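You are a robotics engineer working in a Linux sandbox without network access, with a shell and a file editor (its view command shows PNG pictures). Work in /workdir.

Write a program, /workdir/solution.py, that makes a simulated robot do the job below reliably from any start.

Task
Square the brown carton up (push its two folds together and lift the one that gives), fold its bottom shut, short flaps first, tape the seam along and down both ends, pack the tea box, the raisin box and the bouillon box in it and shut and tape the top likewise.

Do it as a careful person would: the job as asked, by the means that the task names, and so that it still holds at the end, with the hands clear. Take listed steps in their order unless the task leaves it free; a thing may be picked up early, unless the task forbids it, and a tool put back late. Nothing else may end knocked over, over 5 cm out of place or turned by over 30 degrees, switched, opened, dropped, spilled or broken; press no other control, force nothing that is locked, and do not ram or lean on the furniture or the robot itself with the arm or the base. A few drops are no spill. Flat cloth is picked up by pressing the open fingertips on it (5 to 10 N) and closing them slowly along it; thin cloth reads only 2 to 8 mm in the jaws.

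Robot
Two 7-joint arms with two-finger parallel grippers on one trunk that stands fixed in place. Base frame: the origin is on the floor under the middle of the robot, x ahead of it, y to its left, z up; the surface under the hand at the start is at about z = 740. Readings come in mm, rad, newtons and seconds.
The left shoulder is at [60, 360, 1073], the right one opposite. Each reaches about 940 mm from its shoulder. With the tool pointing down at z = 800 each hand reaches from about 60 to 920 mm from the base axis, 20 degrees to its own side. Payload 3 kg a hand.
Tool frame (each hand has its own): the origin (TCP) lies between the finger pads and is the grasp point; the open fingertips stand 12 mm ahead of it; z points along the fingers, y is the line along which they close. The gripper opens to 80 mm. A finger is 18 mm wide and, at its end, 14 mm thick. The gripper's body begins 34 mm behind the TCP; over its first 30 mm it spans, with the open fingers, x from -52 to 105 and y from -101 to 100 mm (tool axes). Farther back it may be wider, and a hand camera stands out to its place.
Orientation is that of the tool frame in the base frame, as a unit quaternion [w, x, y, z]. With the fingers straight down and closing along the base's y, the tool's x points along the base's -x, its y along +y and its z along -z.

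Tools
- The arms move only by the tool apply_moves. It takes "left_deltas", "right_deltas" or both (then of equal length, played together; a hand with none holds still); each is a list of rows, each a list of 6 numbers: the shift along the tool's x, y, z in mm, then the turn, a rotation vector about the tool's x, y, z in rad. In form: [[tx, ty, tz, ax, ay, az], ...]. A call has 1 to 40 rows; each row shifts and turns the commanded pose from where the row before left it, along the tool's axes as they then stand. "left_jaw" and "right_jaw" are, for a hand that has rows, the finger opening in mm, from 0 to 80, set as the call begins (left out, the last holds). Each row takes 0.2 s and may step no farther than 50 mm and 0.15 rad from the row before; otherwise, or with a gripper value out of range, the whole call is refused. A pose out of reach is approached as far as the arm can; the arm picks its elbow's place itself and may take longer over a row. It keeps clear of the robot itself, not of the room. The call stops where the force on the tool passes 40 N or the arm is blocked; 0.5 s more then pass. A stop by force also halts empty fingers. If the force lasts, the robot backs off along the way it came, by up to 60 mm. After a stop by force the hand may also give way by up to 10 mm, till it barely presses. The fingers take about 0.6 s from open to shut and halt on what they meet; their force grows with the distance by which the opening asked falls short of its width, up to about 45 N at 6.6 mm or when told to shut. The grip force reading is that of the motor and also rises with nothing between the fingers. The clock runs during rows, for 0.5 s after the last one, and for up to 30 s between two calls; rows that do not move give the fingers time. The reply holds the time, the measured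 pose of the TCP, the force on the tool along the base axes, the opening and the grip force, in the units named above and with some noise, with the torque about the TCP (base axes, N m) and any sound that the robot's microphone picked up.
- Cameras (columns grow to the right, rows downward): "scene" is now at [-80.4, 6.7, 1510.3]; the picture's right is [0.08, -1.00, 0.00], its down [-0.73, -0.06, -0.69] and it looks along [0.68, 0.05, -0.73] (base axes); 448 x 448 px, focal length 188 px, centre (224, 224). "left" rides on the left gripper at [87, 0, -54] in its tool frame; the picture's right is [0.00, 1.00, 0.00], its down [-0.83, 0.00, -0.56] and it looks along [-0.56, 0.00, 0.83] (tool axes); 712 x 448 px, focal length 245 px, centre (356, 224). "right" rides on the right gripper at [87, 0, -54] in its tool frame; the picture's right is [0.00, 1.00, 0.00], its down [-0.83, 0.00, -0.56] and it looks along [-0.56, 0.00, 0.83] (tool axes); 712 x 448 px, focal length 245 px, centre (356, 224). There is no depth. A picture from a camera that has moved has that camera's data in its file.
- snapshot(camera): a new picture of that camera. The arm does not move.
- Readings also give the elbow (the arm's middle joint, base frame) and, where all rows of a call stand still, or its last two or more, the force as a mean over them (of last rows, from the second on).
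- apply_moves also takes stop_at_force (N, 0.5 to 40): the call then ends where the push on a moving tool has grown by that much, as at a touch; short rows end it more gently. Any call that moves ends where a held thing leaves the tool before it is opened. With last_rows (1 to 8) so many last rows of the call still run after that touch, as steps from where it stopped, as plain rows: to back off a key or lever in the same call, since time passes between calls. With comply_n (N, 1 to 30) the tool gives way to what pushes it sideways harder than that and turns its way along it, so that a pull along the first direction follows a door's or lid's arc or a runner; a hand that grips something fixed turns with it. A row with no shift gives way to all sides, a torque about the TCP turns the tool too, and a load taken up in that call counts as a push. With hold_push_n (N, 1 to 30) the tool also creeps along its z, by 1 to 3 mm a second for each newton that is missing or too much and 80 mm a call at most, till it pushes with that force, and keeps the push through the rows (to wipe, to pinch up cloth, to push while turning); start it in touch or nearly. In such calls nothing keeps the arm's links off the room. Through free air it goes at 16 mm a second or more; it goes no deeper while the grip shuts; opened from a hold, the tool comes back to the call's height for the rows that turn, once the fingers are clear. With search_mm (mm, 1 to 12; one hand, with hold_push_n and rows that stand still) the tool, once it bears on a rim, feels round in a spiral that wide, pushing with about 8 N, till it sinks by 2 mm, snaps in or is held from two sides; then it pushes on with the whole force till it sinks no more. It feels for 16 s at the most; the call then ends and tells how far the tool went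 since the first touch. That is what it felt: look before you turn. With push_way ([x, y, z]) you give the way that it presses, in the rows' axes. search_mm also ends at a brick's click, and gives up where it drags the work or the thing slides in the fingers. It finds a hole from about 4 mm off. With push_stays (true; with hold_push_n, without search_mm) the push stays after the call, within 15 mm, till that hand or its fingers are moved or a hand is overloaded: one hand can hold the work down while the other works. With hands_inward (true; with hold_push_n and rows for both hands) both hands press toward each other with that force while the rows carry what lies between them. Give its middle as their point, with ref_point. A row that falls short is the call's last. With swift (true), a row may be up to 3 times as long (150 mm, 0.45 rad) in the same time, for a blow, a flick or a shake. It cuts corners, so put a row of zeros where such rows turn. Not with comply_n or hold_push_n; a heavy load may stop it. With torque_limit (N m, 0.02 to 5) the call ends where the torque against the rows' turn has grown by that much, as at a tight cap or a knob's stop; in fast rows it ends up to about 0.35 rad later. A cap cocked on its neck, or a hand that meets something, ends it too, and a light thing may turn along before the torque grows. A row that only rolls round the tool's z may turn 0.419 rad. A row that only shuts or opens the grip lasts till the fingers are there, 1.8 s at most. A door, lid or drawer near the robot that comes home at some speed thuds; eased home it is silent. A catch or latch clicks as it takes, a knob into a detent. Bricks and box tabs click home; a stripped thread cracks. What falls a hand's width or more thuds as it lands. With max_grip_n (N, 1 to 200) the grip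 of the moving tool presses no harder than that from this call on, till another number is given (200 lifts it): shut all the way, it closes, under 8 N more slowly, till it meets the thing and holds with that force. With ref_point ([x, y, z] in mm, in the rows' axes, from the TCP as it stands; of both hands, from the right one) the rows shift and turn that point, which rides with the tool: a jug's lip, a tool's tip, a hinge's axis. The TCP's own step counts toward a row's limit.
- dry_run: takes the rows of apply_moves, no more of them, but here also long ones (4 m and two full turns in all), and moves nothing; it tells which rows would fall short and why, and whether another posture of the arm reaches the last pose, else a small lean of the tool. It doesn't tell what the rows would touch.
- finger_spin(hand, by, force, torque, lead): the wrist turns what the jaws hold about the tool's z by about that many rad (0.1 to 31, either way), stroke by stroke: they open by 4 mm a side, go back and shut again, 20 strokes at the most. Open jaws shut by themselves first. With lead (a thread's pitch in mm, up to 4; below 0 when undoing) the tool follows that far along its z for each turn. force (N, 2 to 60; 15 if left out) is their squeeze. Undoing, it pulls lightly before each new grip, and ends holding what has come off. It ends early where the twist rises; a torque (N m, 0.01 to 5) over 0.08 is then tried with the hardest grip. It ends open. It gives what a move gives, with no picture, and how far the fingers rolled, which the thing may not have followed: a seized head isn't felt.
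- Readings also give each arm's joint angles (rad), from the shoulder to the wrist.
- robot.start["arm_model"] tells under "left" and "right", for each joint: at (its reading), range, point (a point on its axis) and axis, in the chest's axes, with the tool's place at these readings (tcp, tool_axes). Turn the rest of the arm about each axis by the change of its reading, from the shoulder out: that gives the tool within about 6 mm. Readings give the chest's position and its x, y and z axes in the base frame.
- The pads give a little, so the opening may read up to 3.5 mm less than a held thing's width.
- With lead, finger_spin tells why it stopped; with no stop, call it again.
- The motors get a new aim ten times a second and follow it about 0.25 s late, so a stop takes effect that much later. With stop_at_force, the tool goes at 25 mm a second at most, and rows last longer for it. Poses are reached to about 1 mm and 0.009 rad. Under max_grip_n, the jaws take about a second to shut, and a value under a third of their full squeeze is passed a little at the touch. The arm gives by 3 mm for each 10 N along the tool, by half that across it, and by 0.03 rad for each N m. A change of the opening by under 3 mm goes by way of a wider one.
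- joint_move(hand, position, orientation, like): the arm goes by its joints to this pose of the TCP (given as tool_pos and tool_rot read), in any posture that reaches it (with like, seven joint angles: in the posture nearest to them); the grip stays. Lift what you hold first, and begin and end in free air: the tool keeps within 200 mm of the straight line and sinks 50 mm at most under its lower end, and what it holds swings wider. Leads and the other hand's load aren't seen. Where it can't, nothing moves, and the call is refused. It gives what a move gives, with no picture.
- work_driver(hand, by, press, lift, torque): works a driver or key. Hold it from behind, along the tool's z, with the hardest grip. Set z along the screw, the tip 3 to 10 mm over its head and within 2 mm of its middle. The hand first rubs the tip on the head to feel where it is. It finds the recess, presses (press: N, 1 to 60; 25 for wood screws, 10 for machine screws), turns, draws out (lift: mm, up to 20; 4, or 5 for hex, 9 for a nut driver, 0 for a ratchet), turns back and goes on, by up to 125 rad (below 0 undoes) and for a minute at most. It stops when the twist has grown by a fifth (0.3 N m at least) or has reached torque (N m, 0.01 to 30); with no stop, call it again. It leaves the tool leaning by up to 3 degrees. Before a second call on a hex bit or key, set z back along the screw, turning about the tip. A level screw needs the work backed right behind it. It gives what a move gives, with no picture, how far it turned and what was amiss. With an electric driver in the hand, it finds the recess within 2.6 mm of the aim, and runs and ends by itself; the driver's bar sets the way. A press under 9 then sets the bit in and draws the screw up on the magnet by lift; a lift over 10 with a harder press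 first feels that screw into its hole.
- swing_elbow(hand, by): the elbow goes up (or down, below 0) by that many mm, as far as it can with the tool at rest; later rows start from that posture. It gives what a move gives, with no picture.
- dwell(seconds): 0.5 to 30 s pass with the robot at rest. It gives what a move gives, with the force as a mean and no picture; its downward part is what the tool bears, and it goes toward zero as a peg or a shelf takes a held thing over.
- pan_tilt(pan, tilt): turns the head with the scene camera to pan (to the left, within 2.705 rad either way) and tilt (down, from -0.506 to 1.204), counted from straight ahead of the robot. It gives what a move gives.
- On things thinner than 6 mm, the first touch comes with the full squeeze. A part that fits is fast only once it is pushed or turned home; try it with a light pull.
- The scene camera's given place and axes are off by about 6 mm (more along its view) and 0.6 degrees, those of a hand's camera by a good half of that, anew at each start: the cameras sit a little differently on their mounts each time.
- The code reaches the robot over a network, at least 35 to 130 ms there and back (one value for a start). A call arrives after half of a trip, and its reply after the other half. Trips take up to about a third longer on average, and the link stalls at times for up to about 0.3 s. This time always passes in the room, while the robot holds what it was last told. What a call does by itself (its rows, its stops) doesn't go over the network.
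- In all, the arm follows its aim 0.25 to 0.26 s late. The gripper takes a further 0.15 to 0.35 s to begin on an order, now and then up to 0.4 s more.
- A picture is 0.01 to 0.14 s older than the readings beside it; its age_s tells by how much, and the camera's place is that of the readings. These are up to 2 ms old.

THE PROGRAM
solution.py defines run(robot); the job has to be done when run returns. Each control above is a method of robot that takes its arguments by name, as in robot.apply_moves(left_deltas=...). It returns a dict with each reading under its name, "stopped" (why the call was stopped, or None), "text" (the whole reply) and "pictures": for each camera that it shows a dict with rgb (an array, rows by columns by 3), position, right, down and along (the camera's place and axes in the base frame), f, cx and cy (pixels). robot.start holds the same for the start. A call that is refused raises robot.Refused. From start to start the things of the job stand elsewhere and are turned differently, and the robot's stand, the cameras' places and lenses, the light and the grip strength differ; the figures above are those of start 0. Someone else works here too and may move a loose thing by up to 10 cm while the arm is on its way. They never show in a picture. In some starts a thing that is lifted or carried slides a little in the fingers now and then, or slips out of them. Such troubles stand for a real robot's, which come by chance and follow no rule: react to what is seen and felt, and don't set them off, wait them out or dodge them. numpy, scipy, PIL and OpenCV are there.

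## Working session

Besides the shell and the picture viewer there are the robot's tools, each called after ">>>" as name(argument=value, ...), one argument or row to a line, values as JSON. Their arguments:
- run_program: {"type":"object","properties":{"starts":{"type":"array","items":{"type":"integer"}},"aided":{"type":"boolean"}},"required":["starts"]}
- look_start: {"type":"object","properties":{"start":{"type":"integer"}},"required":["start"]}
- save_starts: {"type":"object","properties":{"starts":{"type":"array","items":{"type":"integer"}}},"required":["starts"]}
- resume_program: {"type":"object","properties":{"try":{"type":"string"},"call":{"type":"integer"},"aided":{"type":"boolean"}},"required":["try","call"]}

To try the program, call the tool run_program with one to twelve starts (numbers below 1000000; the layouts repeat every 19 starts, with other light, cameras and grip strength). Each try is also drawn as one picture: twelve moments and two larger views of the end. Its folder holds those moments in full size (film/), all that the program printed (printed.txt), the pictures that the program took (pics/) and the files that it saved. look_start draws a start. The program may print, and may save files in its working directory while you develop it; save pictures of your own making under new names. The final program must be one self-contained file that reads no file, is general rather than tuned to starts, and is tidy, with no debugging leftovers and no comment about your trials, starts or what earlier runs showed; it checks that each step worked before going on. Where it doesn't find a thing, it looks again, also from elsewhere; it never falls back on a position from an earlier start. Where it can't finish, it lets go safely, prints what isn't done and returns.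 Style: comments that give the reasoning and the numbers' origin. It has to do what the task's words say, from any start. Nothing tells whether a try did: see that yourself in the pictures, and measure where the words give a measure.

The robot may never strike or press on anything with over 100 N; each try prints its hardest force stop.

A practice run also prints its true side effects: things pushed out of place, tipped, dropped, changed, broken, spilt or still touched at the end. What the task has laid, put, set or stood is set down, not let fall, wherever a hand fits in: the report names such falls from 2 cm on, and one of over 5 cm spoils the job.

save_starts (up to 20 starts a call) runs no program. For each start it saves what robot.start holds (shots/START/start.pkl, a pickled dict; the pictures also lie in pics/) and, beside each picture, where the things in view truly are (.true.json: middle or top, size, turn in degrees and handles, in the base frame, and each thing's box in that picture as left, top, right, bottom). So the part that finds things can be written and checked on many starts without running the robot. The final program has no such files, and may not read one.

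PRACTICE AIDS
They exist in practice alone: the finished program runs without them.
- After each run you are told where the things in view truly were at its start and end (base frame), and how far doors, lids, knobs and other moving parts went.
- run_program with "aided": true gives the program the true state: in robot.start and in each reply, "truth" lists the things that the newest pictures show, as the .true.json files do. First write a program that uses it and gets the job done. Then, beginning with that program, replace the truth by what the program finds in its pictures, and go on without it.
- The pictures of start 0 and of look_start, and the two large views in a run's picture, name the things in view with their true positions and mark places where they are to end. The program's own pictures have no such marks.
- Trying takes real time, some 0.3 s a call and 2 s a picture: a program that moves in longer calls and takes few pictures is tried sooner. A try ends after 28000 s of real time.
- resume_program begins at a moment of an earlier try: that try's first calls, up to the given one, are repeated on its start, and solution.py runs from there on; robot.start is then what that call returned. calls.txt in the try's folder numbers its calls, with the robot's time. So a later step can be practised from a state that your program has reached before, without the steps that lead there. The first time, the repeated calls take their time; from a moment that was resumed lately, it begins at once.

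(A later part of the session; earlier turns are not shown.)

>>> run_program(
  starts=[312,313,314,315,316,317,318,319,320,321,322,323],
  aided=true,
)

```text
start 312: the program ran to its end; ended at 831 s after 390 calls; force stops 0; side effects: none; picture: runs/103_start312/film.png
truly, at the start (base frame, mm): tea box middle [647.0, 82.0, 760.0], turned 167.0 degrees; brown carton inside top [605.0, -285.0, 818.0], turned -66.0 degrees; raisin box middle [622.0, -84.0, 755.0], turned -161.0 degrees; bouillon box middle [772.0, 46.0, 756.0], turned 171.0 degrees; brown carton back bottom flap middle [624.0, -440.0, 751.0], turned to 0.0 degrees (shut 90.0, open 0.0); brown carton front bottom flap middle [564.0, -303.0, 742.0], turned to 0.0 degrees (shut 90.0, open 0.0); brown carton left bottom flap middle [556.0, -273.0, 748.0], turned to 0.0 degrees (shut 90.0, open 0.0); brown carton back wall middle [705.0, -404.0, 751.0], turned to 178.0 degrees (shut 90.0, open 0.0); brown carton left wall middle [633.0, -239.0, 748.0], turned to 2.0 degrees (shut 90.0, open 0.0); brown carton back top flap middle [787.0, -369.0, 751.0], turned to 0.0 degrees (shut 90.0, open 0.0); brown carton front top flap middle [727.0, -231.0, 742.0], turned to 0.0 degrees (shut 90.0, open 0.0); brown carton left top flap middle [711.0, -205.0, 748.0], turned to 0.0 degrees (shut 90.0, open 0.0); red tape gun middle [736.0, -700.0, 769.0], turned -14.0 degrees
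truly, at the end (base frame, mm): brown carton middle [638.0, 46.0, 792.0], turned 1.0 degrees; brown carton front top flap middle [639.0, 8.0, 843.0], turned to 90.3 degrees (shut 90.0, open 0.0); brown carton back top flap middle [647.0, -69.0, 843.0], turned to 90.1 degrees (shut 90.0, open 0.0); brown carton left top flap middle [574.0, -30.0, 839.0], turned to 90.0 degrees (shut 90.0, open 0.0); brown carton back wall middle [647.0, -107.0, 792.0], turned to 92.5 degrees (shut 90.0, open 0.0); brown carton right top flap middle [711.0, -31.0, 839.0], turned to 90.0 degrees (shut 90.0, open 0.0); brown carton left wall middle [536.0, -33.0, 792.0], turned to 87.5 degrees (shut 90.0, open 0.0); brown carton right wall middle [749.0, -28.0, 792.0], turned to 87.5 degrees (shut 90.0, open 0.0); leaflet middle [977.0, -199.0, 873.0], turned -81.0 degrees
truly, parts that move: brown carton back bottom flap turns from 90 (shut) to 0 (open) degrees: 0 at the start, -0.7 to 90.3 on the way, 90 at the end; brown carton front bottom flap turns from 90 (shut) to 0 (open) degrees: 0 at the start, -0.9 to 90.3 on the way, 90 at the end; brown carton left bottom flap turns from 90 (shut) to 0 (open) degrees: 0 at the start, 0 to 113.3 on the way, 89.7 at the end; brown carton back wall turns from 90 (shut) to 0 (open) degrees: 178 at the start, 45.8 to 178 on the way, 92.5 at the end; brown carton left wall turns from 90 (shut) to 0 (open) degrees: 2 at the start, 2 to 134.2 on the way, 87.5 at the end; brown carton back top flap turns from 90 (shut) to 0 (open) degrees: 0 at the start, -1.2 to 90.3 on the way, 90.1 at the end; brown carton front top flap turns from 90 (shut) to 0 (open) degrees: 0 at the start, -124.4 to 90.3 on the way, 90.3 at the end; brown carton left top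 flap turns from 90 (shut) to 0 (open) degrees: 0 at the start, -119.6 to 114.2 on the way, 90 at the end
ok

start 313: the program ran to its end; ended at 708 s after 328 calls; force stops 0; side effects: none; picture: runs/103_start313/film.png
truly, at the start (base frame, mm): tea box middle [590.0, -45.0, 760.0], turned -165.0 degrees; brown carton inside top [797.0, -231.0, 818.0], turned -172.0 degrees; raisin box middle [793.0, -64.0, 755.0], turned -75.0 degrees; bouillon box middle [754.0, 132.0, 756.0], turned 164.0 degrees; brown carton right wall middle [625.0, -301.0, 744.0], turned to 2.0 degrees (shut 90.0, open 0.0); brown carton back wall middle [655.0, -296.0, 751.0], turned to 178.0 degrees (shut 90.0, open 0.0); brown carton right top flap middle [637.0, -385.0, 744.0], turned to -0.0 degrees (shut 90.0, open 0.0); brown carton back top flap middle [668.0, -384.0, 751.0], turned to 0.0 degrees (shut 90.0, open 0.0); brown carton right bottom flap middle [613.0, -217.0, 744.0], turned to -0.0 degrees (shut 90.0, open 0.0); brown carton back bottom flap middle [642.0, -209.0, 751.0], turned to 0.0 degrees (shut 90.0, open 0.0); brown carton front top flap middle [816.0, -363.0, 742.0], turned to 0.0 degrees (shut 90.0, open 0.0); brown carton front bottom flap middle [791.0, -187.0, 742.0], turned to 0.0 degrees (shut 90.0, open 0.0); brown carton left wall middle [833.0, -271.0, 748.0], turned to 2.0 degrees (shut 90.0, open 0.0); brown carton left top flap middle [845.0, -355.0, 748.0], turned to 0.0 degrees (shut 90.0, open 0.0); brown carton left bottom flap middle [821.0, -187.0, 748.0], turned to 0.0 degrees (shut 90.0, open 0.0)
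truly, at the end (base frame, mm): brown carton middle [638.0, 48.0, 792.0], turned 1.0 degrees; brown carton front top flap middle [638.0, 10.0, 843.0], turned to 90.3 degrees (shut 90.0, open 0.0); brown carton back top flap middle [646.0, -67.0, 843.0], turned to 90.1 degrees (shut 90.0, open 0.0); brown carton left top flap middle [574.0, -28.0, 839.0], turned to 90.0 degrees (shut 90.0, open 0.0); brown carton back wall middle [647.0, -105.0, 792.0], turned to 92.6 degrees (shut 90.0, open 0.0); brown carton right top flap middle [711.0, -29.0, 839.0], turned to 90.0 degrees (shut 90.0, open 0.0); brown carton left wall middle [535.0, -31.0, 792.0], turned to 87.4 degrees (shut 90.0, open 0.0); brown carton right wall middle [749.0, -27.0, 792.0], turned to 87.4 degrees (shut 90.0, open 0.0)
truly, parts that move: brown carton right wall turns from 90 (shut) to 0 (open) degrees: 2 at the start, 2 to 133.6 on the way, 87.4 at the end; brown carton back wall turns from 90 (shut) to 0 (open) degrees: 178 at the start, 46.4 to 178 on the way, 92.6 at the end; brown carton right top flap turns from 90 (shut) to 0 (open) degrees: -0 at the start, -116.7 to 112.6 on the way, 90 at the end; brown carton back top flap turns from 90 (shut) to 0 (open) degrees: 0 at the start, -0.8 to 90.3 on the way, 90.1 at the end; brown carton right bottom flap turns from 90 (shut) to 0 (open) degrees: -0 at the start, -0 to 114.3 on the way, 89.7 at the end; brown carton back bottom flap turns from 90 (shut) to 0 (open) degrees: 0 at the start, -0.5 to 90.3 on the way, 90 at the end; brown carton front top flap turns from 90 (shut) to 0 (open) degrees: 0 at the start, -126.5 to 90.3 on the way, 90.3 at the end; brown carton front bottom flap turns from 90 (shut) to 0 (open) degrees: 0 at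 the start, -0.6 to 90.3 on the way, 90 at the end
ok

start 314: the program ran to its end; ended at 662 s after 311 calls; force stops 0; side effects: none; picture: runs/103_start314/film.png
truly, at the start (base frame, mm): brown carton middle [689.0, -179.0, 742.0], turned -83.0 degrees; tea box middle [648.0, 133.0, 760.0], turned 91.0 degrees; brown carton inside top [645.0, -185.0, 818.0], turned -83.0 degrees; raisin box middle [791.0, 62.0, 755.0], turned -11.0 degrees; bouillon box middle [601.0, 7.0, 756.0], turned -8.0 degrees; brown carton back bottom flap middle [619.0, -339.0, 751.0], turned to 0.0 degrees (shut 90.0, open 0.0); brown carton back wall middle [707.0, -328.0, 751.0], turned to 178.0 degrees (shut 90.0, open 0.0); brown carton front bottom flap middle [601.0, -190.0, 742.0], turned to 0.0 degrees (shut 90.0, open 0.0); brown carton left bottom flap middle [601.0, -160.0, 748.0], turned to 0.0 degrees (shut 90.0, open 0.0); brown carton back top flap middle [795.0, -318.0, 751.0], turned to 0.0 degrees (shut 90.0, open 0.0); brown carton left wall middle [685.0, -149.0, 748.0], turned to 2.0 degrees (shut 90.0, open 0.0); brown carton front top flap middle [777.0, -169.0, 742.0], turned to 0.0 degrees (shut 90.0, open 0.0); brown carton left top flap middle [770.0, -139.0, 748.0], turned to 0.0 degrees (shut 90.0, open 0.0); red tape gun middle [760.0, -579.0, 769.0], turned 0.0 degrees
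truly, at the end (base frame, mm): brown carton middle [641.0, 49.0, 792.0], turned 0.0 degrees; brown carton front top flap middle [641.0, 11.0, 843.0], turned to 90.3 degrees (shut 90.0, open 0.0); brown carton back top flap middle [648.0, -66.0, 843.0], turned to 90.1 degrees (shut 90.0, open 0.0); brown carton left top flap middle [576.0, -26.0, 839.0], turned to 90.0 degrees (shut 90.0, open 0.0); brown carton back wall middle [648.0, -104.0, 792.0], turned to 92.6 degrees (shut 90.0, open 0.0); brown carton right top flap middle [713.0, -29.0, 839.0], turned to 90.0 degrees (shut 90.0, open 0.0); brown carton left wall middle [538.0, -28.0, 792.0], turned to 87.4 degrees (shut 90.0, open 0.0); brown carton right wall middle [751.0, -27.0, 792.0], turned to 87.4 degrees (shut 90.0, open 0.0)
truly, parts that move: brown carton back bottom flap turns from 90 (shut) to 0 (open) degrees: 0 at the start, -1.2 to 90.3 on the way, 90 at the end; brown carton back wall turns from 90 (shut) to 0 (open) degrees: 178 at the start, 48.8 to 178 on the way, 92.6 at the end; brown carton front bottom flap turns from 90 (shut) to 0 (open) degrees: 0 at the start, -1.2 to 90.3 on the way, 90 at the end; brown carton left bottom flap turns from 90 (shut) to 0 (open) degrees: 0 at the start, 0 to 117.4 on the way, 89.7 at the end; brown carton back top flap turns from 90 (shut) to 0 (open) degrees: 0 at the start, -1.1 to 90.3 on the way, 90.1 at the end; brown carton left wall turns from 90 (shut) to 0 (open) degrees: 2 at the start, 2 to 131.2 on the way, 87.4 at the end; brown carton front top flap turns from 90 (shut) to 0 (open) degrees: 0 at the start, -127.5 to 90.3 on the way, 90.3 at the end; brown carton left top flap turns from 90 (shut) to 0 (open) degrees: 0 at the start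, -116.5 to 114.1 on the way, 90 at the end
ok

start 315: the program ran to its end; ended at 681 s after 317 calls; force stops 0; side effects: none; picture: runs/103_start315/film.png
truly, at the start (base frame, mm): brown carton middle [687.0, -156.0, 742.0], turned -70.0 degrees; tea box middle [723.0, 234.0, 760.0], turned 23.0 degrees; brown carton inside top [645.0, -171.0, 818.0], turned -70.0 degrees; raisin box middle [677.0, 65.0, 755.0], turned 135.0 degrees; bouillon box middle [847.0, 206.0, 756.0], turned -61.0 degrees; brown carton front bottom flap middle [604.0, -185.0, 742.0], turned to 0.0 degrees (shut 90.0, open 0.0); brown carton left bottom flap middle [597.0, -156.0, 748.0], turned to 0.0 degrees (shut 90.0, open 0.0); brown carton back bottom flap middle [654.0, -327.0, 751.0], turned to 0.0 degrees (shut 90.0, open 0.0); brown carton right bottom flap middle [667.0, -354.0, 744.0], turned to -0.0 degrees (shut 90.0, open 0.0); brown carton left wall middle [677.0, -127.0, 748.0], turned to 2.0 degrees (shut 90.0, open 0.0); brown carton back wall middle [737.0, -297.0, 751.0], turned to 178.0 degrees (shut 90.0, open 0.0); brown carton left top flap middle [757.0, -99.0, 748.0], turned to 0.0 degrees (shut 90.0, open 0.0); brown carton front top flap middle [771.0, -126.0, 742.0], turned to 0.0 degrees (shut 90.0, open 0.0)
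truly, at the end (base frame, mm): brown carton middle [666.0, 50.0, 792.0], turned 0.0 degrees; brown carton front top flap middle [666.0, 12.0, 843.0], turned to 90.3 degrees (shut 90.0, open 0.0); brown carton back top flap middle [673.0, -65.0, 843.0], turned to 90.1 degrees (shut 90.0, open 0.0); brown carton left top flap middle [601.0, -25.0, 839.0], turned to 90.0 degrees (shut 90.0, open 0.0); brown carton back wall middle [673.0, -103.0, 792.0], turned to 92.5 degrees (shut 90.0, open 0.0); brown carton right top flap middle [738.0, -27.0, 839.0], turned to 90.0 degrees (shut 90.0, open 0.0); brown carton left wall middle [563.0, -27.0, 792.0], turned to 87.5 degrees (shut 90.0, open 0.0); brown carton right wall middle [777.0, -26.0, 792.0], turned to 87.5 degrees (shut 90.0, open 0.0)
truly, parts that move: brown carton front bottom flap turns from 90 (shut) to 0 (open) degrees: 0 at the start, -0.8 to 90.3 on the way, 90 at the end; brown carton left bottom flap turns from 90 (shut) to 0 (open) degrees: 0 at the start, 0 to 113.8 on the way, 89.7 at the end; brown carton back bottom flap turns from 90 (shut) to 0 (open) degrees: 0 at the start, -0.7 to 90.3 on the way, 90 at the end; brown carton right bottom flap turns from 90 (shut) to 0 (open) degrees: -0 at the start, -0 to 113.6 on the way, 89.7 at the end; brown carton left wall turns from 90 (shut) to 0 (open) degrees: 2 at the start, 2 to 132.9 on the way, 87.5 at the end; brown carton back wall turns from 90 (shut) to 0 (open) degrees: 178 at the start, 47.1 to 178 on the way, 92.5 at the end; brown carton left top flap turns from 90 (shut) to 0 (open) degrees: 0 at the start, -117 to 114.9 on the way, 90 at the end; brown carton front top flap turns from 90 (shut) to 0 (open) degrees: 0 at the start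, -126.1 to 90.3 on the way, 90.3 at the end
ok

start 316: the program ran to its end; ended at 963 s after 429 calls; force stops 0; side effects: none; picture: runs/103_start316/film.png
truly, at the start (base frame, mm): brown carton middle [711.0, -83.0, 742.0], turned -82.0 degrees; tea box middle [690.0, 248.0, 760.0], turned -150.0 degrees; brown carton inside top [667.0, -89.0, 818.0], turned -82.0 degrees; raisin box middle [867.0, 195.0, 755.0], turned 22.0 degrees; bouillon box middle [687.0, 390.0, 756.0], turned -153.0 degrees; brown carton back bottom flap middle [642.0, -243.0, 751.0], turned to 0.0 degrees (shut 90.0, open 0.0); brown carton right bottom flap middle [650.0, -273.0, 744.0], turned to -0.0 degrees (shut 90.0, open 0.0); brown carton front bottom flap middle [623.0, -95.0, 742.0], turned to 0.0 degrees (shut 90.0, open 0.0); brown carton left bottom flap middle [623.0, -64.0, 748.0], turned to 0.0 degrees (shut 90.0, open 0.0); brown carton back wall middle [730.0, -232.0, 751.0], turned to 178.0 degrees (shut 90.0, open 0.0); brown carton left wall middle [707.0, -53.0, 748.0], turned to 2.0 degrees (shut 90.0, open 0.0); brown carton back top flap middle [818.0, -220.0, 751.0], turned to 0.0 degrees (shut 90.0, open 0.0); brown carton front top flap middle [799.0, -71.0, 742.0], turned to 0.0 degrees (shut 90.0, open 0.0); brown carton left top flap middle [791.0, -42.0, 748.0], turned to 0.0 degrees (shut 90.0, open 0.0); red tape gun middle [753.0, -503.0, 769.0], turned 10.0 degrees
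truly, at the end (base frame, mm): brown carton middle [648.0, -104.0, 792.0], turned -179.0 degrees; brown carton back top flap middle [641.0, 11.0, 843.0], turned to 90.3 degrees (shut 90.0, open 0.0); brown carton front top flap middle [648.0, -66.0, 843.0], turned to 90.2 degrees (shut 90.0, open 0.0); brown carton right top flap middle [576.0, -27.0, 839.0], turned to 90.0 degrees (shut 90.0, open 0.0); brown carton back wall middle [640.0, 49.0, 792.0], turned to 92.6 degrees (shut 90.0, open 0.0); brown carton left top flap middle [713.0, -29.0, 839.0], turned to 90.0 degrees (shut 90.0, open 0.0); brown carton right wall middle [537.0, -29.0, 792.0], turned to 87.4 degrees (shut 90.0, open 0.0); brown carton left wall middle [751.0, -26.0, 792.0], turned to 87.4 degrees (shut 90.0, open 0.0)
truly, parts that move: brown carton back bottom flap turns from 90 (shut) to 0 (open) degrees: 0 at the start, -0.6 to 90.3 on the way, 90 at the end; brown carton right bottom flap turns from 90 (shut) to 0 (open) degrees: -0 at the start, -0 to 113.9 on the way, 89.7 at the end; brown carton front bottom flap turns from 90 (shut) to 0 (open) degrees: 0 at the start, -0.8 to 90.3 on the way, 90 at the end; brown carton left bottom flap turns from 90 (shut) to 0 (open) degrees: 0 at the start, 0 to 115.7 on the way, 89.7 at the end; brown carton back wall turns from 90 (shut) to 0 (open) degrees: 178 at the start, 46.7 to 178 on the way, 92.6 at the end; brown carton left wall turns from 90 (shut) to 0 (open) degrees: 2 at the start, 2 to 133.3 on the way, 87.4 at the end; brown carton back top flap turns from 90 (shut) to 0 (open) degrees: 0 at the start, -126 to 90.3 on the way, 90.3 at the end; brown carton front top flap turns from 90 (shut) to 0 (open) degrees: 0 at the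 start, -1 to 90.3 on the way, 90.2 at the end
ok

start 317: the program ran to its end; ended at 674 s after 312 calls; force stops 0; side effects: none; picture: runs/103_start317/film.png
truly, at the start (base frame, mm): brown carton middle [720.0, -45.0, 742.0], turned -90.0 degrees; tea box middle [642.0, 246.0, 760.0], turned -97.0 degrees; brown carton inside top [675.0, -45.0, 818.0], turned -90.0 degrees; raisin box middle [784.0, 206.0, 755.0], turned -105.0 degrees; bouillon box middle [813.0, 333.0, 756.0], turned -7.0 degrees; brown carton back bottom flap middle [631.0, -195.0, 751.0], turned to 0.0 degrees (shut 90.0, open 0.0); brown carton back wall middle [720.0, -195.0, 751.0], turned to 178.0 degrees (shut 90.0, open 0.0); brown carton back top flap middle [809.0, -195.0, 751.0], turned to 0.0 degrees (shut 90.0, open 0.0); brown carton front bottom flap middle [631.0, -45.0, 742.0], turned to 0.0 degrees (shut 90.0, open 0.0); brown carton left bottom flap middle [635.0, -15.0, 748.0], turned to 0.0 degrees (shut 90.0, open 0.0); brown carton left wall middle [720.0, -15.0, 748.0], turned to 2.0 degrees (shut 90.0, open 0.0); brown carton front top flap middle [809.0, -45.0, 742.0], turned to 0.0 degrees (shut 90.0, open 0.0); brown carton left top flap middle [805.0, -15.0, 748.0], turned to 0.0 degrees (shut 90.0, open 0.0); red tape gun middle [754.0, -466.0, 769.0], turned 10.0 degrees
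truly, at the end (base frame, mm): brown carton middle [643.0, 49.0, 792.0], turned 0.0 degrees; brown carton front top flap middle [643.0, 11.0, 843.0], turned to 90.3 degrees (shut 90.0, open 0.0); brown carton back top flap middle [650.0, -66.0, 843.0], turned to 90.1 degrees (shut 90.0, open 0.0); brown carton left top flap middle [578.0, -27.0, 839.0], turned to 90.0 degrees (shut 90.0, open 0.0); brown carton back wall middle [650.0, -105.0, 792.0], turned to 92.6 degrees (shut 90.0, open 0.0); brown carton right top flap middle [715.0, -29.0, 839.0], turned to 90.0 degrees (shut 90.0, open 0.0); brown carton left wall middle [540.0, -28.0, 792.0], turned to 87.4 degrees (shut 90.0, open 0.0); brown carton right wall middle [754.0, -27.0, 792.0], turned to 87.4 degrees (shut 90.0, open 0.0); red tape gun middle [760.0, -469.0, 769.0], turned 10.0 degrees
truly, parts that move: brown carton back bottom flap turns from 90 (shut) to 0 (open) degrees: 0 at the start, -0.4 to 90.3 on the way, 90 at the end; brown carton back wall turns from 90 (shut) to 0 (open) degrees: 178 at the start, 47.1 to 178 on the way, 92.6 at the end; brown carton back top flap turns from 90 (shut) to 0 (open) degrees: 0 at the start, -1.2 to 90.3 on the way, 90.1 at the end; brown carton front bottom flap turns from 90 (shut) to 0 (open) degrees: 0 at the start, -0.4 to 90.3 on the way, 90 at the end; brown carton left bottom flap turns from 90 (shut) to 0 (open) degrees: 0 at the start, 0 to 115.6 on the way, 89.7 at the end; brown carton left wall turns from 90 (shut) to 0 (open) degrees: 2 at the start, 2 to 132.9 on the way, 87.4 at the end; brown carton front top flap turns from 90 (shut) to 0 (open) degrees: 0 at the start, -127 to 90.3 on the way, 90.3 at the end; brown carton left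 top flap turns from 90 (shut) to 0 (open) degrees: 0 at the start, -117.8 to 114.6 on the way, 90 at the end
ok

start 318: the program ran to its end; ended at 665 s after 323 calls; force stops 0; side effects: none; picture: runs/103_start318/film.png
truly, at the start (base frame, mm): brown carton middle [764.0, -213.0, 742.0], turned -100.0 degrees; tea box middle [736.0, 12.0, 760.0], turned 100.0 degrees; brown carton inside top [720.0, -206.0, 818.0], turned -100.0 degrees; raisin box middle [875.0, 80.0, 755.0], turned 5.0 degrees; bouillon box middle [754.0, 198.0, 756.0], turned -29.0 degrees; brown carton back bottom flap middle [650.0, -346.0, 751.0], turned to 0.0 degrees (shut 90.0, open 0.0); brown carton right bottom flap middle [649.0, -376.0, 744.0], turned to -0.0 degrees (shut 90.0, open 0.0); brown carton front bottom flap middle [676.0, -198.0, 742.0], turned to 0.0 degrees (shut 90.0, open 0.0); brown carton left bottom flap middle [685.0, -169.0, 748.0], turned to 0.0 degrees (shut 90.0, open 0.0); brown carton back wall middle [738.0, -361.0, 751.0], turned to 178.0 degrees (shut 90.0, open 0.0)
truly, at the end (base frame, mm): brown carton middle [668.0, 52.0, 792.0], turned 0.0 degrees; brown carton front top flap middle [668.0, 14.0, 843.0], turned to 90.3 degrees (shut 90.0, open 0.0); brown carton back top flap middle [674.0, -63.0, 843.0], turned to 90.1 degrees (shut 90.0, open 0.0); brown carton left top flap middle [602.0, -23.0, 839.0], turned to 90.0 degrees (shut 90.0, open 0.0); brown carton back wall middle [674.0, -102.0, 792.0], turned to 92.5 degrees (shut 90.0, open 0.0); brown carton right top flap middle [740.0, -27.0, 839.0], turned to 90.0 degrees (shut 90.0, open 0.0); brown carton left wall middle [564.0, -25.0, 792.0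], turned to 87.5 degrees (shut 90.0, open 0.0); brown carton right wall middle [778.0, -25.0, 792.0], turned to 87.5 degrees (shut 90.0, open 0.0)
truly, parts that move: brown carton back bottom flap turns from 90 (shut) to 0 (open) degrees: 0 at the start, -0.6 to 90.3 on the way, 90 at the end; brown carton right bottom flap turns from 90 (shut) to 0 (open) degrees: -0 at the start, -0 to 112.4 on the way, 89.7 at the end; brown carton front bottom flap turns from 90 (shut) to 0 (open) degrees: 0 at the start, -0.9 to 90.3 on the way, 90 at the end; brown carton left bottom flap turns from 90 (shut) to 0 (open) degrees: 0 at the start, 0 to 115.9 on the way, 89.7 at the end; brown carton back wall turns from 90 (shut) to 0 (open) degrees: 178 at the start, 47.9 to 178 on the way, 92.5 at the end; brown carton left wall turns from 90 (shut) to 0 (open) degrees: 2 at the start, 2 to 132.1 on the way, 87.5 at the end; brown carton back top flap turns from 90 (shut) to 0 (open) degrees: 0 at the start, -0.7 to 90.3 on the way, 90.1 at the end; brown carton front top flap turns from 90 (shut) to 0 (open) degrees: 0 at the start, -125 to 90.3 on the way, 90.3 at the end
ok

start 319: the program ran to its end; ended at 716 s after 348 calls; force stops 0; side effects: none; picture: runs/103_start319/film.png
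truly, at the start (base frame, mm): brown carton middle [739.0, -164.0, 742.0], turned -76.0 degrees; tea box middle [621.0, 27.0, 760.0], turned -44.0 degrees; brown carton inside top [696.0, -175.0, 818.0], turned -76.0 degrees; raisin box middle [782.0, 38.0, 755.0], turned 29.0 degrees; bouillon box middle [678.0, 182.0, 756.0], turned 159.0 degrees; brown carton left bottom flap middle [650.0, -155.0, 748.0], turned to 0.0 degrees (shut 90.0, open 0.0); brown carton front bottom flap middle [653.0, -186.0, 742.0], turned to 0.0 degrees (shut 90.0, open 0.0); brown carton back bottom flap middle [690.0, -331.0, 751.0], turned to 0.0 degrees (shut 90.0, open 0.0); brown carton left wall middle [732.0, -135.0, 748.0], turned to 2.0 degrees (shut 90.0, open 0.0); brown carton back wall middle [776.0, -310.0, 751.0], turned to 178.0 degrees (shut 90.0, open 0.0); brown carton left top flap middle [815.0, -114.0, 748.0], turned to 0.0 degrees (shut 90.0, open 0.0); brown carton front top flap middle [826.0, -143.0, 742.0], turned to 0.0 degrees (shut 90.0, open 0.0); brown carton back top flap middle [862.0, -288.0, 751.0], turned to 0.0 degrees (shut 90.0, open 0.0); red tape gun middle [768.0, -507.0, 769.0], turned 24.0 degrees
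truly, at the end (base frame, mm): brown carton middle [643.0, 50.0, 792.0], turned 0.0 degrees; brown carton front top flap middle [643.0, 11.0, 843.0], turned to 90.3 degrees (shut 90.0, open 0.0); brown carton back top flap middle [649.0, -66.0, 843.0], turned to 90.1 degrees (shut 90.0, open 0.0); brown carton left top flap middle [577.0, -26.0, 839.0], turned to 90.0 degrees (shut 90.0, open 0.0); brown carton back wall middle [649.0, -104.0, 792.0], turned to 92.5 degrees (shut 90.0, open 0.0); brown carton right top flap middle [715.0, -29.0, 839.0], turned to 90.0 degrees (shut 90.0, open 0.0); brown carton left wall middle [539.0, -27.0, 792.0], turned to 87.5 degrees (shut 90.0, open 0.0); brown carton right wall middle [753.0, -27.0, 792.0], turned to 87.5 degrees (shut 90.0, open 0.0)
truly, parts that move: brown carton left bottom flap turns from 90 (shut) to 0 (open) degrees: 0 at the start, 0 to 114.6 on the way, 89.7 at the end; brown carton front bottom flap turns from 90 (shut) to 0 (open) degrees: 0 at the start, -0.9 to 90.3 on the way, 90 at the end; brown carton back bottom flap turns from 90 (shut) to 0 (open) degrees: 0 at the start, -0.8 to 90.3 on the way, 90 at the end; brown carton left wall turns from 90 (shut) to 0 (open) degrees: 2 at the start, 2 to 133 on the way, 87.5 at the end; brown carton back wall turns from 90 (shut) to 0 (open) degrees: 178 at the start, 47 to 178 on the way, 92.5 at the end; brown carton left top flap turns from 90 (shut) to 0 (open) degrees: 0 at the start, -116.4 to 114.8 on the way, 90 at the end; brown carton front top flap turns from 90 (shut) to 0 (open) degrees: 0 at the start, -124.2 to 90.3 on the way, 90.3 at the end; brown carton back top flap turns from 90 (shut) to 0 (open) degrees: 0 at the start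, -1.6 to 90.3 on the way, 90.1 at the end
ok

start 320: the program ran to its end; ended at 652 s after 318 calls; force stops 0; side effects: none; picture: runs/103_start320/film.png
truly, at the start (base frame, mm): brown carton middle [739.0, -147.0, 742.0], turned -129.0 degrees; tea box middle [664.0, 101.0, 760.0], turned 87.0 degrees; brown carton inside top [704.0, -119.0, 818.0], turned -129.0 degrees; raisin box middle [790.0, 109.0, 755.0], turned 85.0 degrees; bouillon box middle [839.0, 234.0, 756.0], turned -127.0 degrees; brown carton back bottom flap middle [576.0, -209.0, 751.0], turned to 0.0 degrees (shut 90.0, open 0.0); brown carton right bottom flap middle [561.0, -235.0, 744.0], turned to -0.0 degrees (shut 90.0, open 0.0); brown carton back wall middle [646.0, -264.0, 751.0], turned to 178.0 degrees (shut 90.0, open 0.0); brown carton front bottom flap middle [670.0, -92.0, 742.0], turned to 0.0 degrees (shut 90.0, open 0.0); brown carton back top flap middle [715.0, -320.0, 751.0], turned to 0.0 degrees (shut 90.0, open 0.0); brown carton left bottom flap middle [691.0, -71.0, 748.0], turned to 0.0 degrees (shut 90.0, open 0.0); brown carton left wall middle [758.0, -124.0, 748.0], turned to 2.0 degrees (shut 90.0, open 0.0); brown carton front top flap middle [809.0, -203.0, 742.0], turned to 0.0 degrees (shut 90.0, open 0.0); brown carton left top flap middle [824.0, -177.0, 748.0], turned to 0.0 degrees (shut 90.0, open 0.0); red tape gun middle [792.0, -471.0, 769.0], turned 14.0 degrees
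truly, at the end (base frame, mm): brown carton middle [639.0, 49.0, 792.0], turned 0.0 degrees; brown carton front top flap middle [639.0, 10.0, 843.0], turned to 90.3 degrees (shut 90.0, open 0.0); brown carton back top flap middle [645.0, -67.0, 843.0], turned to 90.1 degrees (shut 90.0, open 0.0); brown carton left top flap middle [573.0, -27.0, 839.0], turned to 90.0 degrees (shut 90.0, open 0.0); brown carton back wall middle [646.0, -105.0, 792.0], turned to 92.6 degrees (shut 90.0, open 0.0); brown carton right top flap middle [711.0, -30.0, 839.0], turned to 90.0 degrees (shut 90.0, open 0.0); brown carton left wall middle [535.0, -29.0, 792.0], turned to 87.4 degrees (shut 90.0, open 0.0); brown carton right wall middle [749.0, -28.0, 792.0], turned to 87.4 degrees (shut 90.0, open 0.0)
truly, parts that move: brown carton back bottom flap turns from 90 (shut) to 0 (open) degrees: 0 at the start, -1 to 90.3 on the way, 90 at the end; brown carton right bottom flap turns from 90 (shut) to 0 (open) degrees: -0 at the start, -0 to 116 on the way, 89.7 at the end; brown carton back wall turns from 90 (shut) to 0 (open) degrees: 178 at the start, 47.6 to 178 on the way, 92.6 at the end; brown carton front bottom flap turns from 90 (shut) to 0 (open) degrees: 0 at the start, -1.3 to 90.3 on the way, 90 at the end; brown carton back top flap turns from 90 (shut) to 0 (open) degrees: 0 at the start, -1.2 to 90.3 on the way, 90.1 at the end; brown carton left bottom flap turns from 90 (shut) to 0 (open) degrees: 0 at the start, 0 to 110.3 on the way, 89.7 at the end; brown carton left wall turns from 90 (shut) to 0 (open) degrees: 2 at the start, 2 to 132.4 on the way, 87.4 at the end; brown carton front top flap turns from 90 (shut) to 0 (open) degrees: 0 at the start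, -123.8 to 90.3 on the way, 90.3 at the end
ok

start 321: the program ran to its end; ended at 679 s after 304 calls; force stops 0; side effects: none; picture: runs/103_start321/film.png
truly, at the start (base frame, mm): brown carton middle [667.0, -263.0, 742.0], turned -97.0 degrees; tea box middle [613.0, 157.0, 760.0], turned -96.0 degrees; brown carton inside top [623.0, -258.0, 818.0], turned -97.0 degrees; raisin box middle [728.0, 136.0, 755.0], turned 50.0 degrees; bouillon box middle [596.0, -52.0, 756.0], turned 36.0 degrees; brown carton front bottom flap middle [579.0, -252.0, 742.0], turned to 0.0 degrees (shut 90.0, open 0.0); brown carton back bottom flap middle [560.0, -400.0, 751.0], turned to 0.0 degrees (shut 90.0, open 0.0); brown carton left bottom flap middle [587.0, -222.0, 748.0], turned to 0.0 degrees (shut 90.0, open 0.0); brown carton left wall middle [671.0, -233.0, 748.0], turned to 2.0 degrees (shut 90.0, open 0.0); brown carton back wall middle [648.0, -412.0, 751.0], turned to 178.0 degrees (shut 90.0, open 0.0); brown carton left top flap middle [756.0, -244.0, 748.0], turned to 0.0 degrees (shut 90.0, open 0.0); brown carton front top flap middle [756.0, -275.0, 742.0], turned to 0.0 degrees (shut 90.0, open 0.0); brown carton back top flap middle [736.0, -423.0, 751.0], turned to 0.0 degrees (shut 90.0, open 0.0); leaflet middle [985.0, -100.0, 873.0], turned -110.0 degrees
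truly, at the end (base frame, mm): brown carton middle [640.0, 50.0, 792.0], turned 1.0 degrees; brown carton front top flap middle [641.0, 12.0, 843.0], turned to 90.3 degrees (shut 90.0, open 0.0); brown carton back top flap middle [648.0, -65.0, 843.0], turned to 90.1 degrees (shut 90.0, open 0.0); brown carton left top flap middle [576.0, -26.0, 839.0], turned to 90.0 degrees (shut 90.0, open 0.0); brown carton back wall middle [648.0, -104.0, 792.0], turned to 92.6 degrees (shut 90.0, open 0.0); brown carton right top flap middle [713.0, -28.0, 839.0], turned to 90.0 degrees (shut 90.0, open 0.0); brown carton left wall middle [538.0, -28.0, 792.0], turned to 87.4 degrees (shut 90.0, open 0.0); brown carton right wall middle [751.0, -26.0, 792.0], turned to 87.4 degrees (shut 90.0, open 0.0)
truly, parts that move: brown carton front bottom flap turns from 90 (shut) to 0 (open) degrees: 0 at the start, -0.5 to 90.3 on the way, 90 at the end; brown carton back bottom flap turns from 90 (shut) to 0 (open) degrees: 0 at the start, -0.4 to 90.3 on the way, 90 at the end; brown carton left bottom flap turns from 90 (shut) to 0 (open) degrees: 0 at the start, 0 to 115.4 on the way, 89.7 at the end; brown carton left wall turns from 90 (shut) to 0 (open) degrees: 2 at the start, 2 to 132.7 on the way, 87.4 at the end; brown carton back wall turns from 90 (shut) to 0 (open) degrees: 178 at the start, 47.3 to 178 on the way, 92.6 at the end; brown carton left top flap turns from 90 (shut) to 0 (open) degrees: 0 at the start, -117.9 to 115.6 on the way, 90 at the end; brown carton front top flap turns from 90 (shut) to 0 (open) degrees: 0 at the start, -127.8 to 90.3 on the way, 90.3 at the end; brown carton back top flap turns from 90 (shut) to 0 (open) degrees: 0 at the start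, -0.8 to 90.3 on the way, 90.1 at the end
ok

start 322: the program ran to its end; ended at 642 s after 302 calls; force stops 0; side effects: none; picture: runs/103_start322/film.png
truly, at the start (base frame, mm): brown carton middle [727.0, -218.0, 742.0], turned -88.0 degrees; tea box middle [663.0, 27.0, 760.0], turned 178.0 degrees; brown carton inside top [682.0, -220.0, 818.0], turned -88.0 degrees; raisin box middle [834.0, 49.0, 755.0], turned -6.0 degrees; bouillon box middle [707.0, 115.0, 756.0], turned 171.0 degrees; brown carton back bottom flap middle [644.0, -371.0, 751.0], turned to 0.0 degrees (shut 90.0, open 0.0); brown carton front bottom flap middle [638.0, -221.0, 742.0], turned to 0.0 degrees (shut 90.0, open 0.0); brown carton left bottom flap middle [641.0, -191.0, 748.0], turned to 0.0 degrees (shut 90.0, open 0.0); brown carton back wall middle [733.0, -368.0, 751.0], turned to 178.0 degrees (shut 90.0, open 0.0); brown carton left wall middle [726.0, -188.0, 748.0], turned to 2.0 degrees (shut 90.0, open 0.0); brown carton back top flap middle [822.0, -364.0, 751.0], turned to 0.0 degrees (shut 90.0, open 0.0); brown carton front top flap middle [816.0, -214.0, 742.0], turned to 0.0 degrees (shut 90.0, open 0.0); brown carton left top flap middle [811.0, -184.0, 748.0], turned to 0.0 degrees (shut 90.0, open 0.0)
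truly, at the end (base frame, mm): brown carton middle [674.0, 49.0, 792.0], turned 0.0 degrees; brown carton front top flap middle [674.0, 11.0, 843.0], turned to 90.3 degrees (shut 90.0, open 0.0); brown carton back top flap middle [681.0, -66.0, 843.0], turned to 90.1 degrees (shut 90.0, open 0.0); brown carton left top flap middle [609.0, -26.0, 839.0], turned to 90.0 degrees (shut 90.0, open 0.0); brown carton back wall middle [681.0, -104.0, 792.0], turned to 92.6 degrees (shut 90.0, open 0.0); brown carton right top flap middle [746.0, -29.0, 839.0], turned to 90.0 degrees (shut 90.0, open 0.0); brown carton left wall middle [571.0, -28.0, 792.0], turned to 87.4 degrees (shut 90.0, open 0.0); brown carton right wall middle [784.0, -27.0, 792.0], turned to 87.4 degrees (shut 90.0, open 0.0)
truly, parts that move: brown carton back bottom flap turns from 90 (shut) to 0 (open) degrees: 0 at the start, -0.6 to 90.3 on the way, 90 at the end; brown carton front bottom flap turns from 90 (shut) to 0 (open) degrees: 0 at the start, -1 to 90.3 on the way, 90 at the end; brown carton left bottom flap turns from 90 (shut) to 0 (open) degrees: 0 at the start, 0 to 115.5 on the way, 89.7 at the end; brown carton back wall turns from 90 (shut) to 0 (open) degrees: 178 at the start, 46.6 to 178 on the way, 92.6 at the end; brown carton left wall turns from 90 (shut) to 0 (open) degrees: 2 at the start, 2 to 133.4 on the way, 87.4 at the end; brown carton back top flap turns from 90 (shut) to 0 (open) degrees: 0 at the start, -0.8 to 90.3 on the way, 90.1 at the end; brown carton front top flap turns from 90 (shut) to 0 (open) degrees: 0 at the start, -124.1 to 90.3 on the way, 90.3 at the end; brown carton left top flap turns from 90 (shut) to 0 (open) degrees: 0 at the start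, -116.6 to 114.4 on the way, 90 at the end
ok

start 323: the program ran to its end; ended at 797 s after 367 calls; force stops 0; side effects: none; picture: runs/103_start323/film.png
truly, at the start (base frame, mm): brown carton middle [747.0, -211.0, 742.0], turned -86.0 degrees; tea box middle [683.0, 53.0, 760.0], turned -179.0 degrees; brown carton inside top [703.0, -215.0, 818.0], turned -86.0 degrees; raisin box middle [811.0, -19.0, 755.0], turned 80.0 degrees; bouillon box middle [698.0, 194.0, 756.0], turned -52.0 degrees; brown carton back bottom flap middle [670.0, -368.0, 751.0], turned to 0.0 degrees (shut 90.0, open 0.0); brown carton back wall middle [759.0, -361.0, 751.0], turned to 178.0 degrees (shut 90.0, open 0.0); brown carton front bottom flap middle [658.0, -218.0, 742.0], turned to 0.0 degrees (shut 90.0, open 0.0); brown carton left bottom flap middle [660.0, -188.0, 748.0], turned to 0.0 degrees (shut 90.0, open 0.0); brown carton left wall middle [745.0, -181.0, 748.0], turned to 2.0 degrees (shut 90.0, open 0.0); red tape gun middle [754.0, -616.0, 769.0], turned 10.0 degrees; brown carton back top flap middle [847.0, -354.0, 751.0], turned to 0.0 degrees (shut 90.0, open 0.0)
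truly, at the end (base frame, mm): brown carton middle [646.0, 50.0, 792.0], turned 0.0 degrees; brown carton front top flap middle [646.0, 12.0, 843.0], turned to 90.3 degrees (shut 90.0, open 0.0); brown carton back top flap middle [653.0, -65.0, 843.0], turned to 90.1 degrees (shut 90.0, open 0.0); brown carton left top flap middle [581.0, -25.0, 839.0], turned to 90.0 degrees (shut 90.0, open 0.0); brown carton back wall middle [653.0, -104.0, 792.0], turned to 92.5 degrees (shut 90.0, open 0.0); brown carton right top flap middle [718.0, -28.0, 839.0], turned to 90.0 degrees (shut 90.0, open 0.0); brown carton left wall middle [543.0, -27.0, 792.0], turned to 87.5 degrees (shut 90.0, open 0.0); brown carton right wall middle [756.0, -27.0, 792.0], turned to 87.5 degrees (shut 90.0, open 0.0)
truly, parts that move: brown carton back bottom flap turns from 90 (shut) to 0 (open) degrees: 0 at the start, -0.7 to 90.3 on the way, 90 at the end; brown carton back wall turns from 90 (shut) to 0 (open) degrees: 178 at the start, 46.3 to 178 on the way, 92.5 at the end; brown carton front bottom flap turns from 90 (shut) to 0 (open) degrees: 0 at the start, -1.2 to 90.3 on the way, 90 at the end; brown carton left bottom flap turns from 90 (shut) to 0 (open) degrees: 0 at the start, 0 to 112.9 on the way, 89.7 at the end; brown carton left wall turns from 90 (shut) to 0 (open) degrees: 2 at the start, 2 to 133.7 on the way, 87.5 at the end; brown carton back top flap turns from 90 (shut) to 0 (open) degrees: 0 at the start, -0.9 to 90.3 on the way, 90.1 at the end; brown carton front top flap turns from 90 (shut) to 0 (open) degrees: 0 at the start, -128.9 to 90.3 on the way, 90.3 at the end; brown carton left top flap turns from 90 (shut) to 0 (open) degrees: 0 at the start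, -116.2 to 115 on the way, 90 at the end
ok
```

```bash
cd /workdir; for d in runs/103_*; do echo "== $d"; grep -E "slipped|Trying|Cut short|stays in|FAIL|leant|STOP|TAPE| NO q" $d/log.txt | cut -c1-170; done; python3 dev/verify.py v runs/103_start31[2-7]
```

```text
== runs/103_start312
 #34 78s park L(586,31,831)w0 STOP stopped in row 2 (left hand): the held thing left the tool; the commanded pose is now the measured one | tea(589,30,760)y162 
Something slipped out of the left hand.
Cut short: the carton rises flat
Trying again to open the carton: the carton fell flat again
Cut short: the carton rises flat
Trying again to open the carton: the carton fell flat again
TAPE [0.53, 0.44, 0.53, 0.54, 0.55, 0.55, 0.54] [0.28, 0.51]
 #247 532s fetch_box L(656,278,932)w0 STOP stopped in row 6 (left hand): the held thing left the tool; the commanded pose is now the measured one | tea(660,274,760)y95 
Something slipped out of the left hand.
 #296 624s fetch_box L(737,292,947)w0 STOP stopped in row 6 (left hand): the held thing left the tool; the commanded pose is now the measured one | bouillon(739,287,756)y
Something slipped out of the left hand.
TAPE [0.55, 0.46, 0.5, 0.54, 0.54, 0.54, 0.53] [0.3, 0.46]
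== runs/103_start313
TAPE [0.56, 0.5, 0.5, 0.51, 0.5, 0.46, 0.39] [0.3, 0.55]
TAPE [0.54, 0.49, 0.49, 0.51, 0.49, 0.46, 0.38] [0.31, 0.53]
== runs/103_start314
TAPE [0.59, 0.54, 0.57, 0.6, 0.61, 0.58, 0.52] [0.44, 0.6]
TAPE [0.58, 0.53, 0.51, 0.57, 0.58, 0.56, 0.51] [0.43, 0.56]
== runs/103_start315
TAPE [0.63, 0.61, 0.54, 0.59, 0.6, 0.6, 0.58] [0.47, 0.6]
TAPE [0.61, 0.59, 0.51, 0.58, 0.59, 0.59, 0.57] [0.44, 0.53]
== runs/103_start316
TAPE [0.6, 0.53, 0.55, 0.55, 0.48, 0.27, 0.15] [-0.0, 0.61]
 #169 365s bring_gun R(778,-132,1088)F(-2,-2,0)w0 STOP stopped in row 6 (right hand): the held thing left the tool; the commanded pose is now the measured one | carton(64
Something slipped out of the right hand.
  FIND#174 tape gun NO q[0.0, 0.0, 0.08, 0.0, 0.0, 0.0, 0.11, 0.11, 0.21, 0.18, 0.0, 0.0, 0.11, 0.11, 0.21, 0.18, 0.0, 0.0, 0.06, 0.09, 0.27, 0.1, 0.11, 0.03, 0.0, 0.0, 0
TAPE [0.59, 0.53, 0.55, 0.56, 0.5, 0.32, 0.15] [0.39, 0.57]
TAPE [0.57, 0.54, 0.51, 0.52, 0.46, 0.27, 0.11] [0.4, 0.59]
== runs/103_start317
TAPE [0.6, 0.55, 0.55, 0.59, 0.6, 0.57, 0.53] [0.3, 0.66]
TAPE [0.59, 0.55, 0.53, 0.57, 0.58, 0.55, 0.5] [0.31, 0.54]
== runs/103_start318
TAPE [0.54, 0.47, 0.54, 0.55, 0.55, 0.54, 0.53] [0.27, 0.5]
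TAPE [0.54, 0.46, 0.5, 0.54, 0.55, 0.54, 0.52] [0.31, 0.48]
== runs/103_start319
TAPE [0.6, 0.54, 0.53, 0.55, 0.53, 0.46, 0.33] [0.39, 0.59]
 #204 418s fetch_box L(578,388,947)w19 STOP stopped in row 6 (left hand): the held thing left the tool; the commanded pose is now the measured one | tea(595,369,760)y-91 
Something slipped out of the left hand.
TAPE [0.56, 0.54, 0.51, 0.53, 0.51, 0.44, 0.28] [0.39, 0.55]
== runs/103_start320
TAPE [0.61, 0.56, 0.58, 0.58, 0.57, 0.56, 0.53] [0.31, 0.55]
Something slipped out of the right hand.
TAPE [0.59, 0.57, 0.52, 0.57, 0.57, 0.55, 0.53] [0.35, 0.53]
== runs/103_start321
TAPE [0.56, 0.48, 0.53, 0.54, 0.54, 0.52, 0.5] [0.26, 0.48]
TAPE [0.56, 0.44, 0.51, 0.54, 0.54, 0.52, 0.48] [0.31, 0.46]
== runs/103_start322
TAPE [0.6, 0.49, 0.57, 0.59, 0.59, 0.57, 0.55] [0.31, 0.51]
TAPE [0.59, 0.47, 0.54, 0.58, 0.58, 0.56, 0.54] [0.32, 0.46]
== runs/103_start323
 #145 317s roll_tape R(717,-642,830)w0 STOP stopped in row 27 (right hand): the held thing left the tool; the commanded pose is now the measured one | gun(758,-579,769)y1
 #146 318s roll_tape R(717,-642,830)w0 STOP stopped in row 1 (right hand): the held thing left the tool; the commanded pose is now the measured one
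Trying again to tape the bottom: stopped in row 1 (right hand): the held thing left the tool; the commanded pose is now the measured one
Something slipped out of the right hand.
TAPE [0.53, 0.5, 0.54, 0.56, 0.55, 0.54, 0.52] [0.27, 0.49]
 #274 591s fetch_box L(647,252,950)w15 heard=thud STOP stopped in row 3 (left hand): the held thing left the tool; the commanded pose is now the measured one | bouillon(6
Something slipped out of the left hand.
TAPE [0.53, 0.45, 0.52, 0.53, 0.54, 0.53, 0.5] [0.3, 0.44]
```

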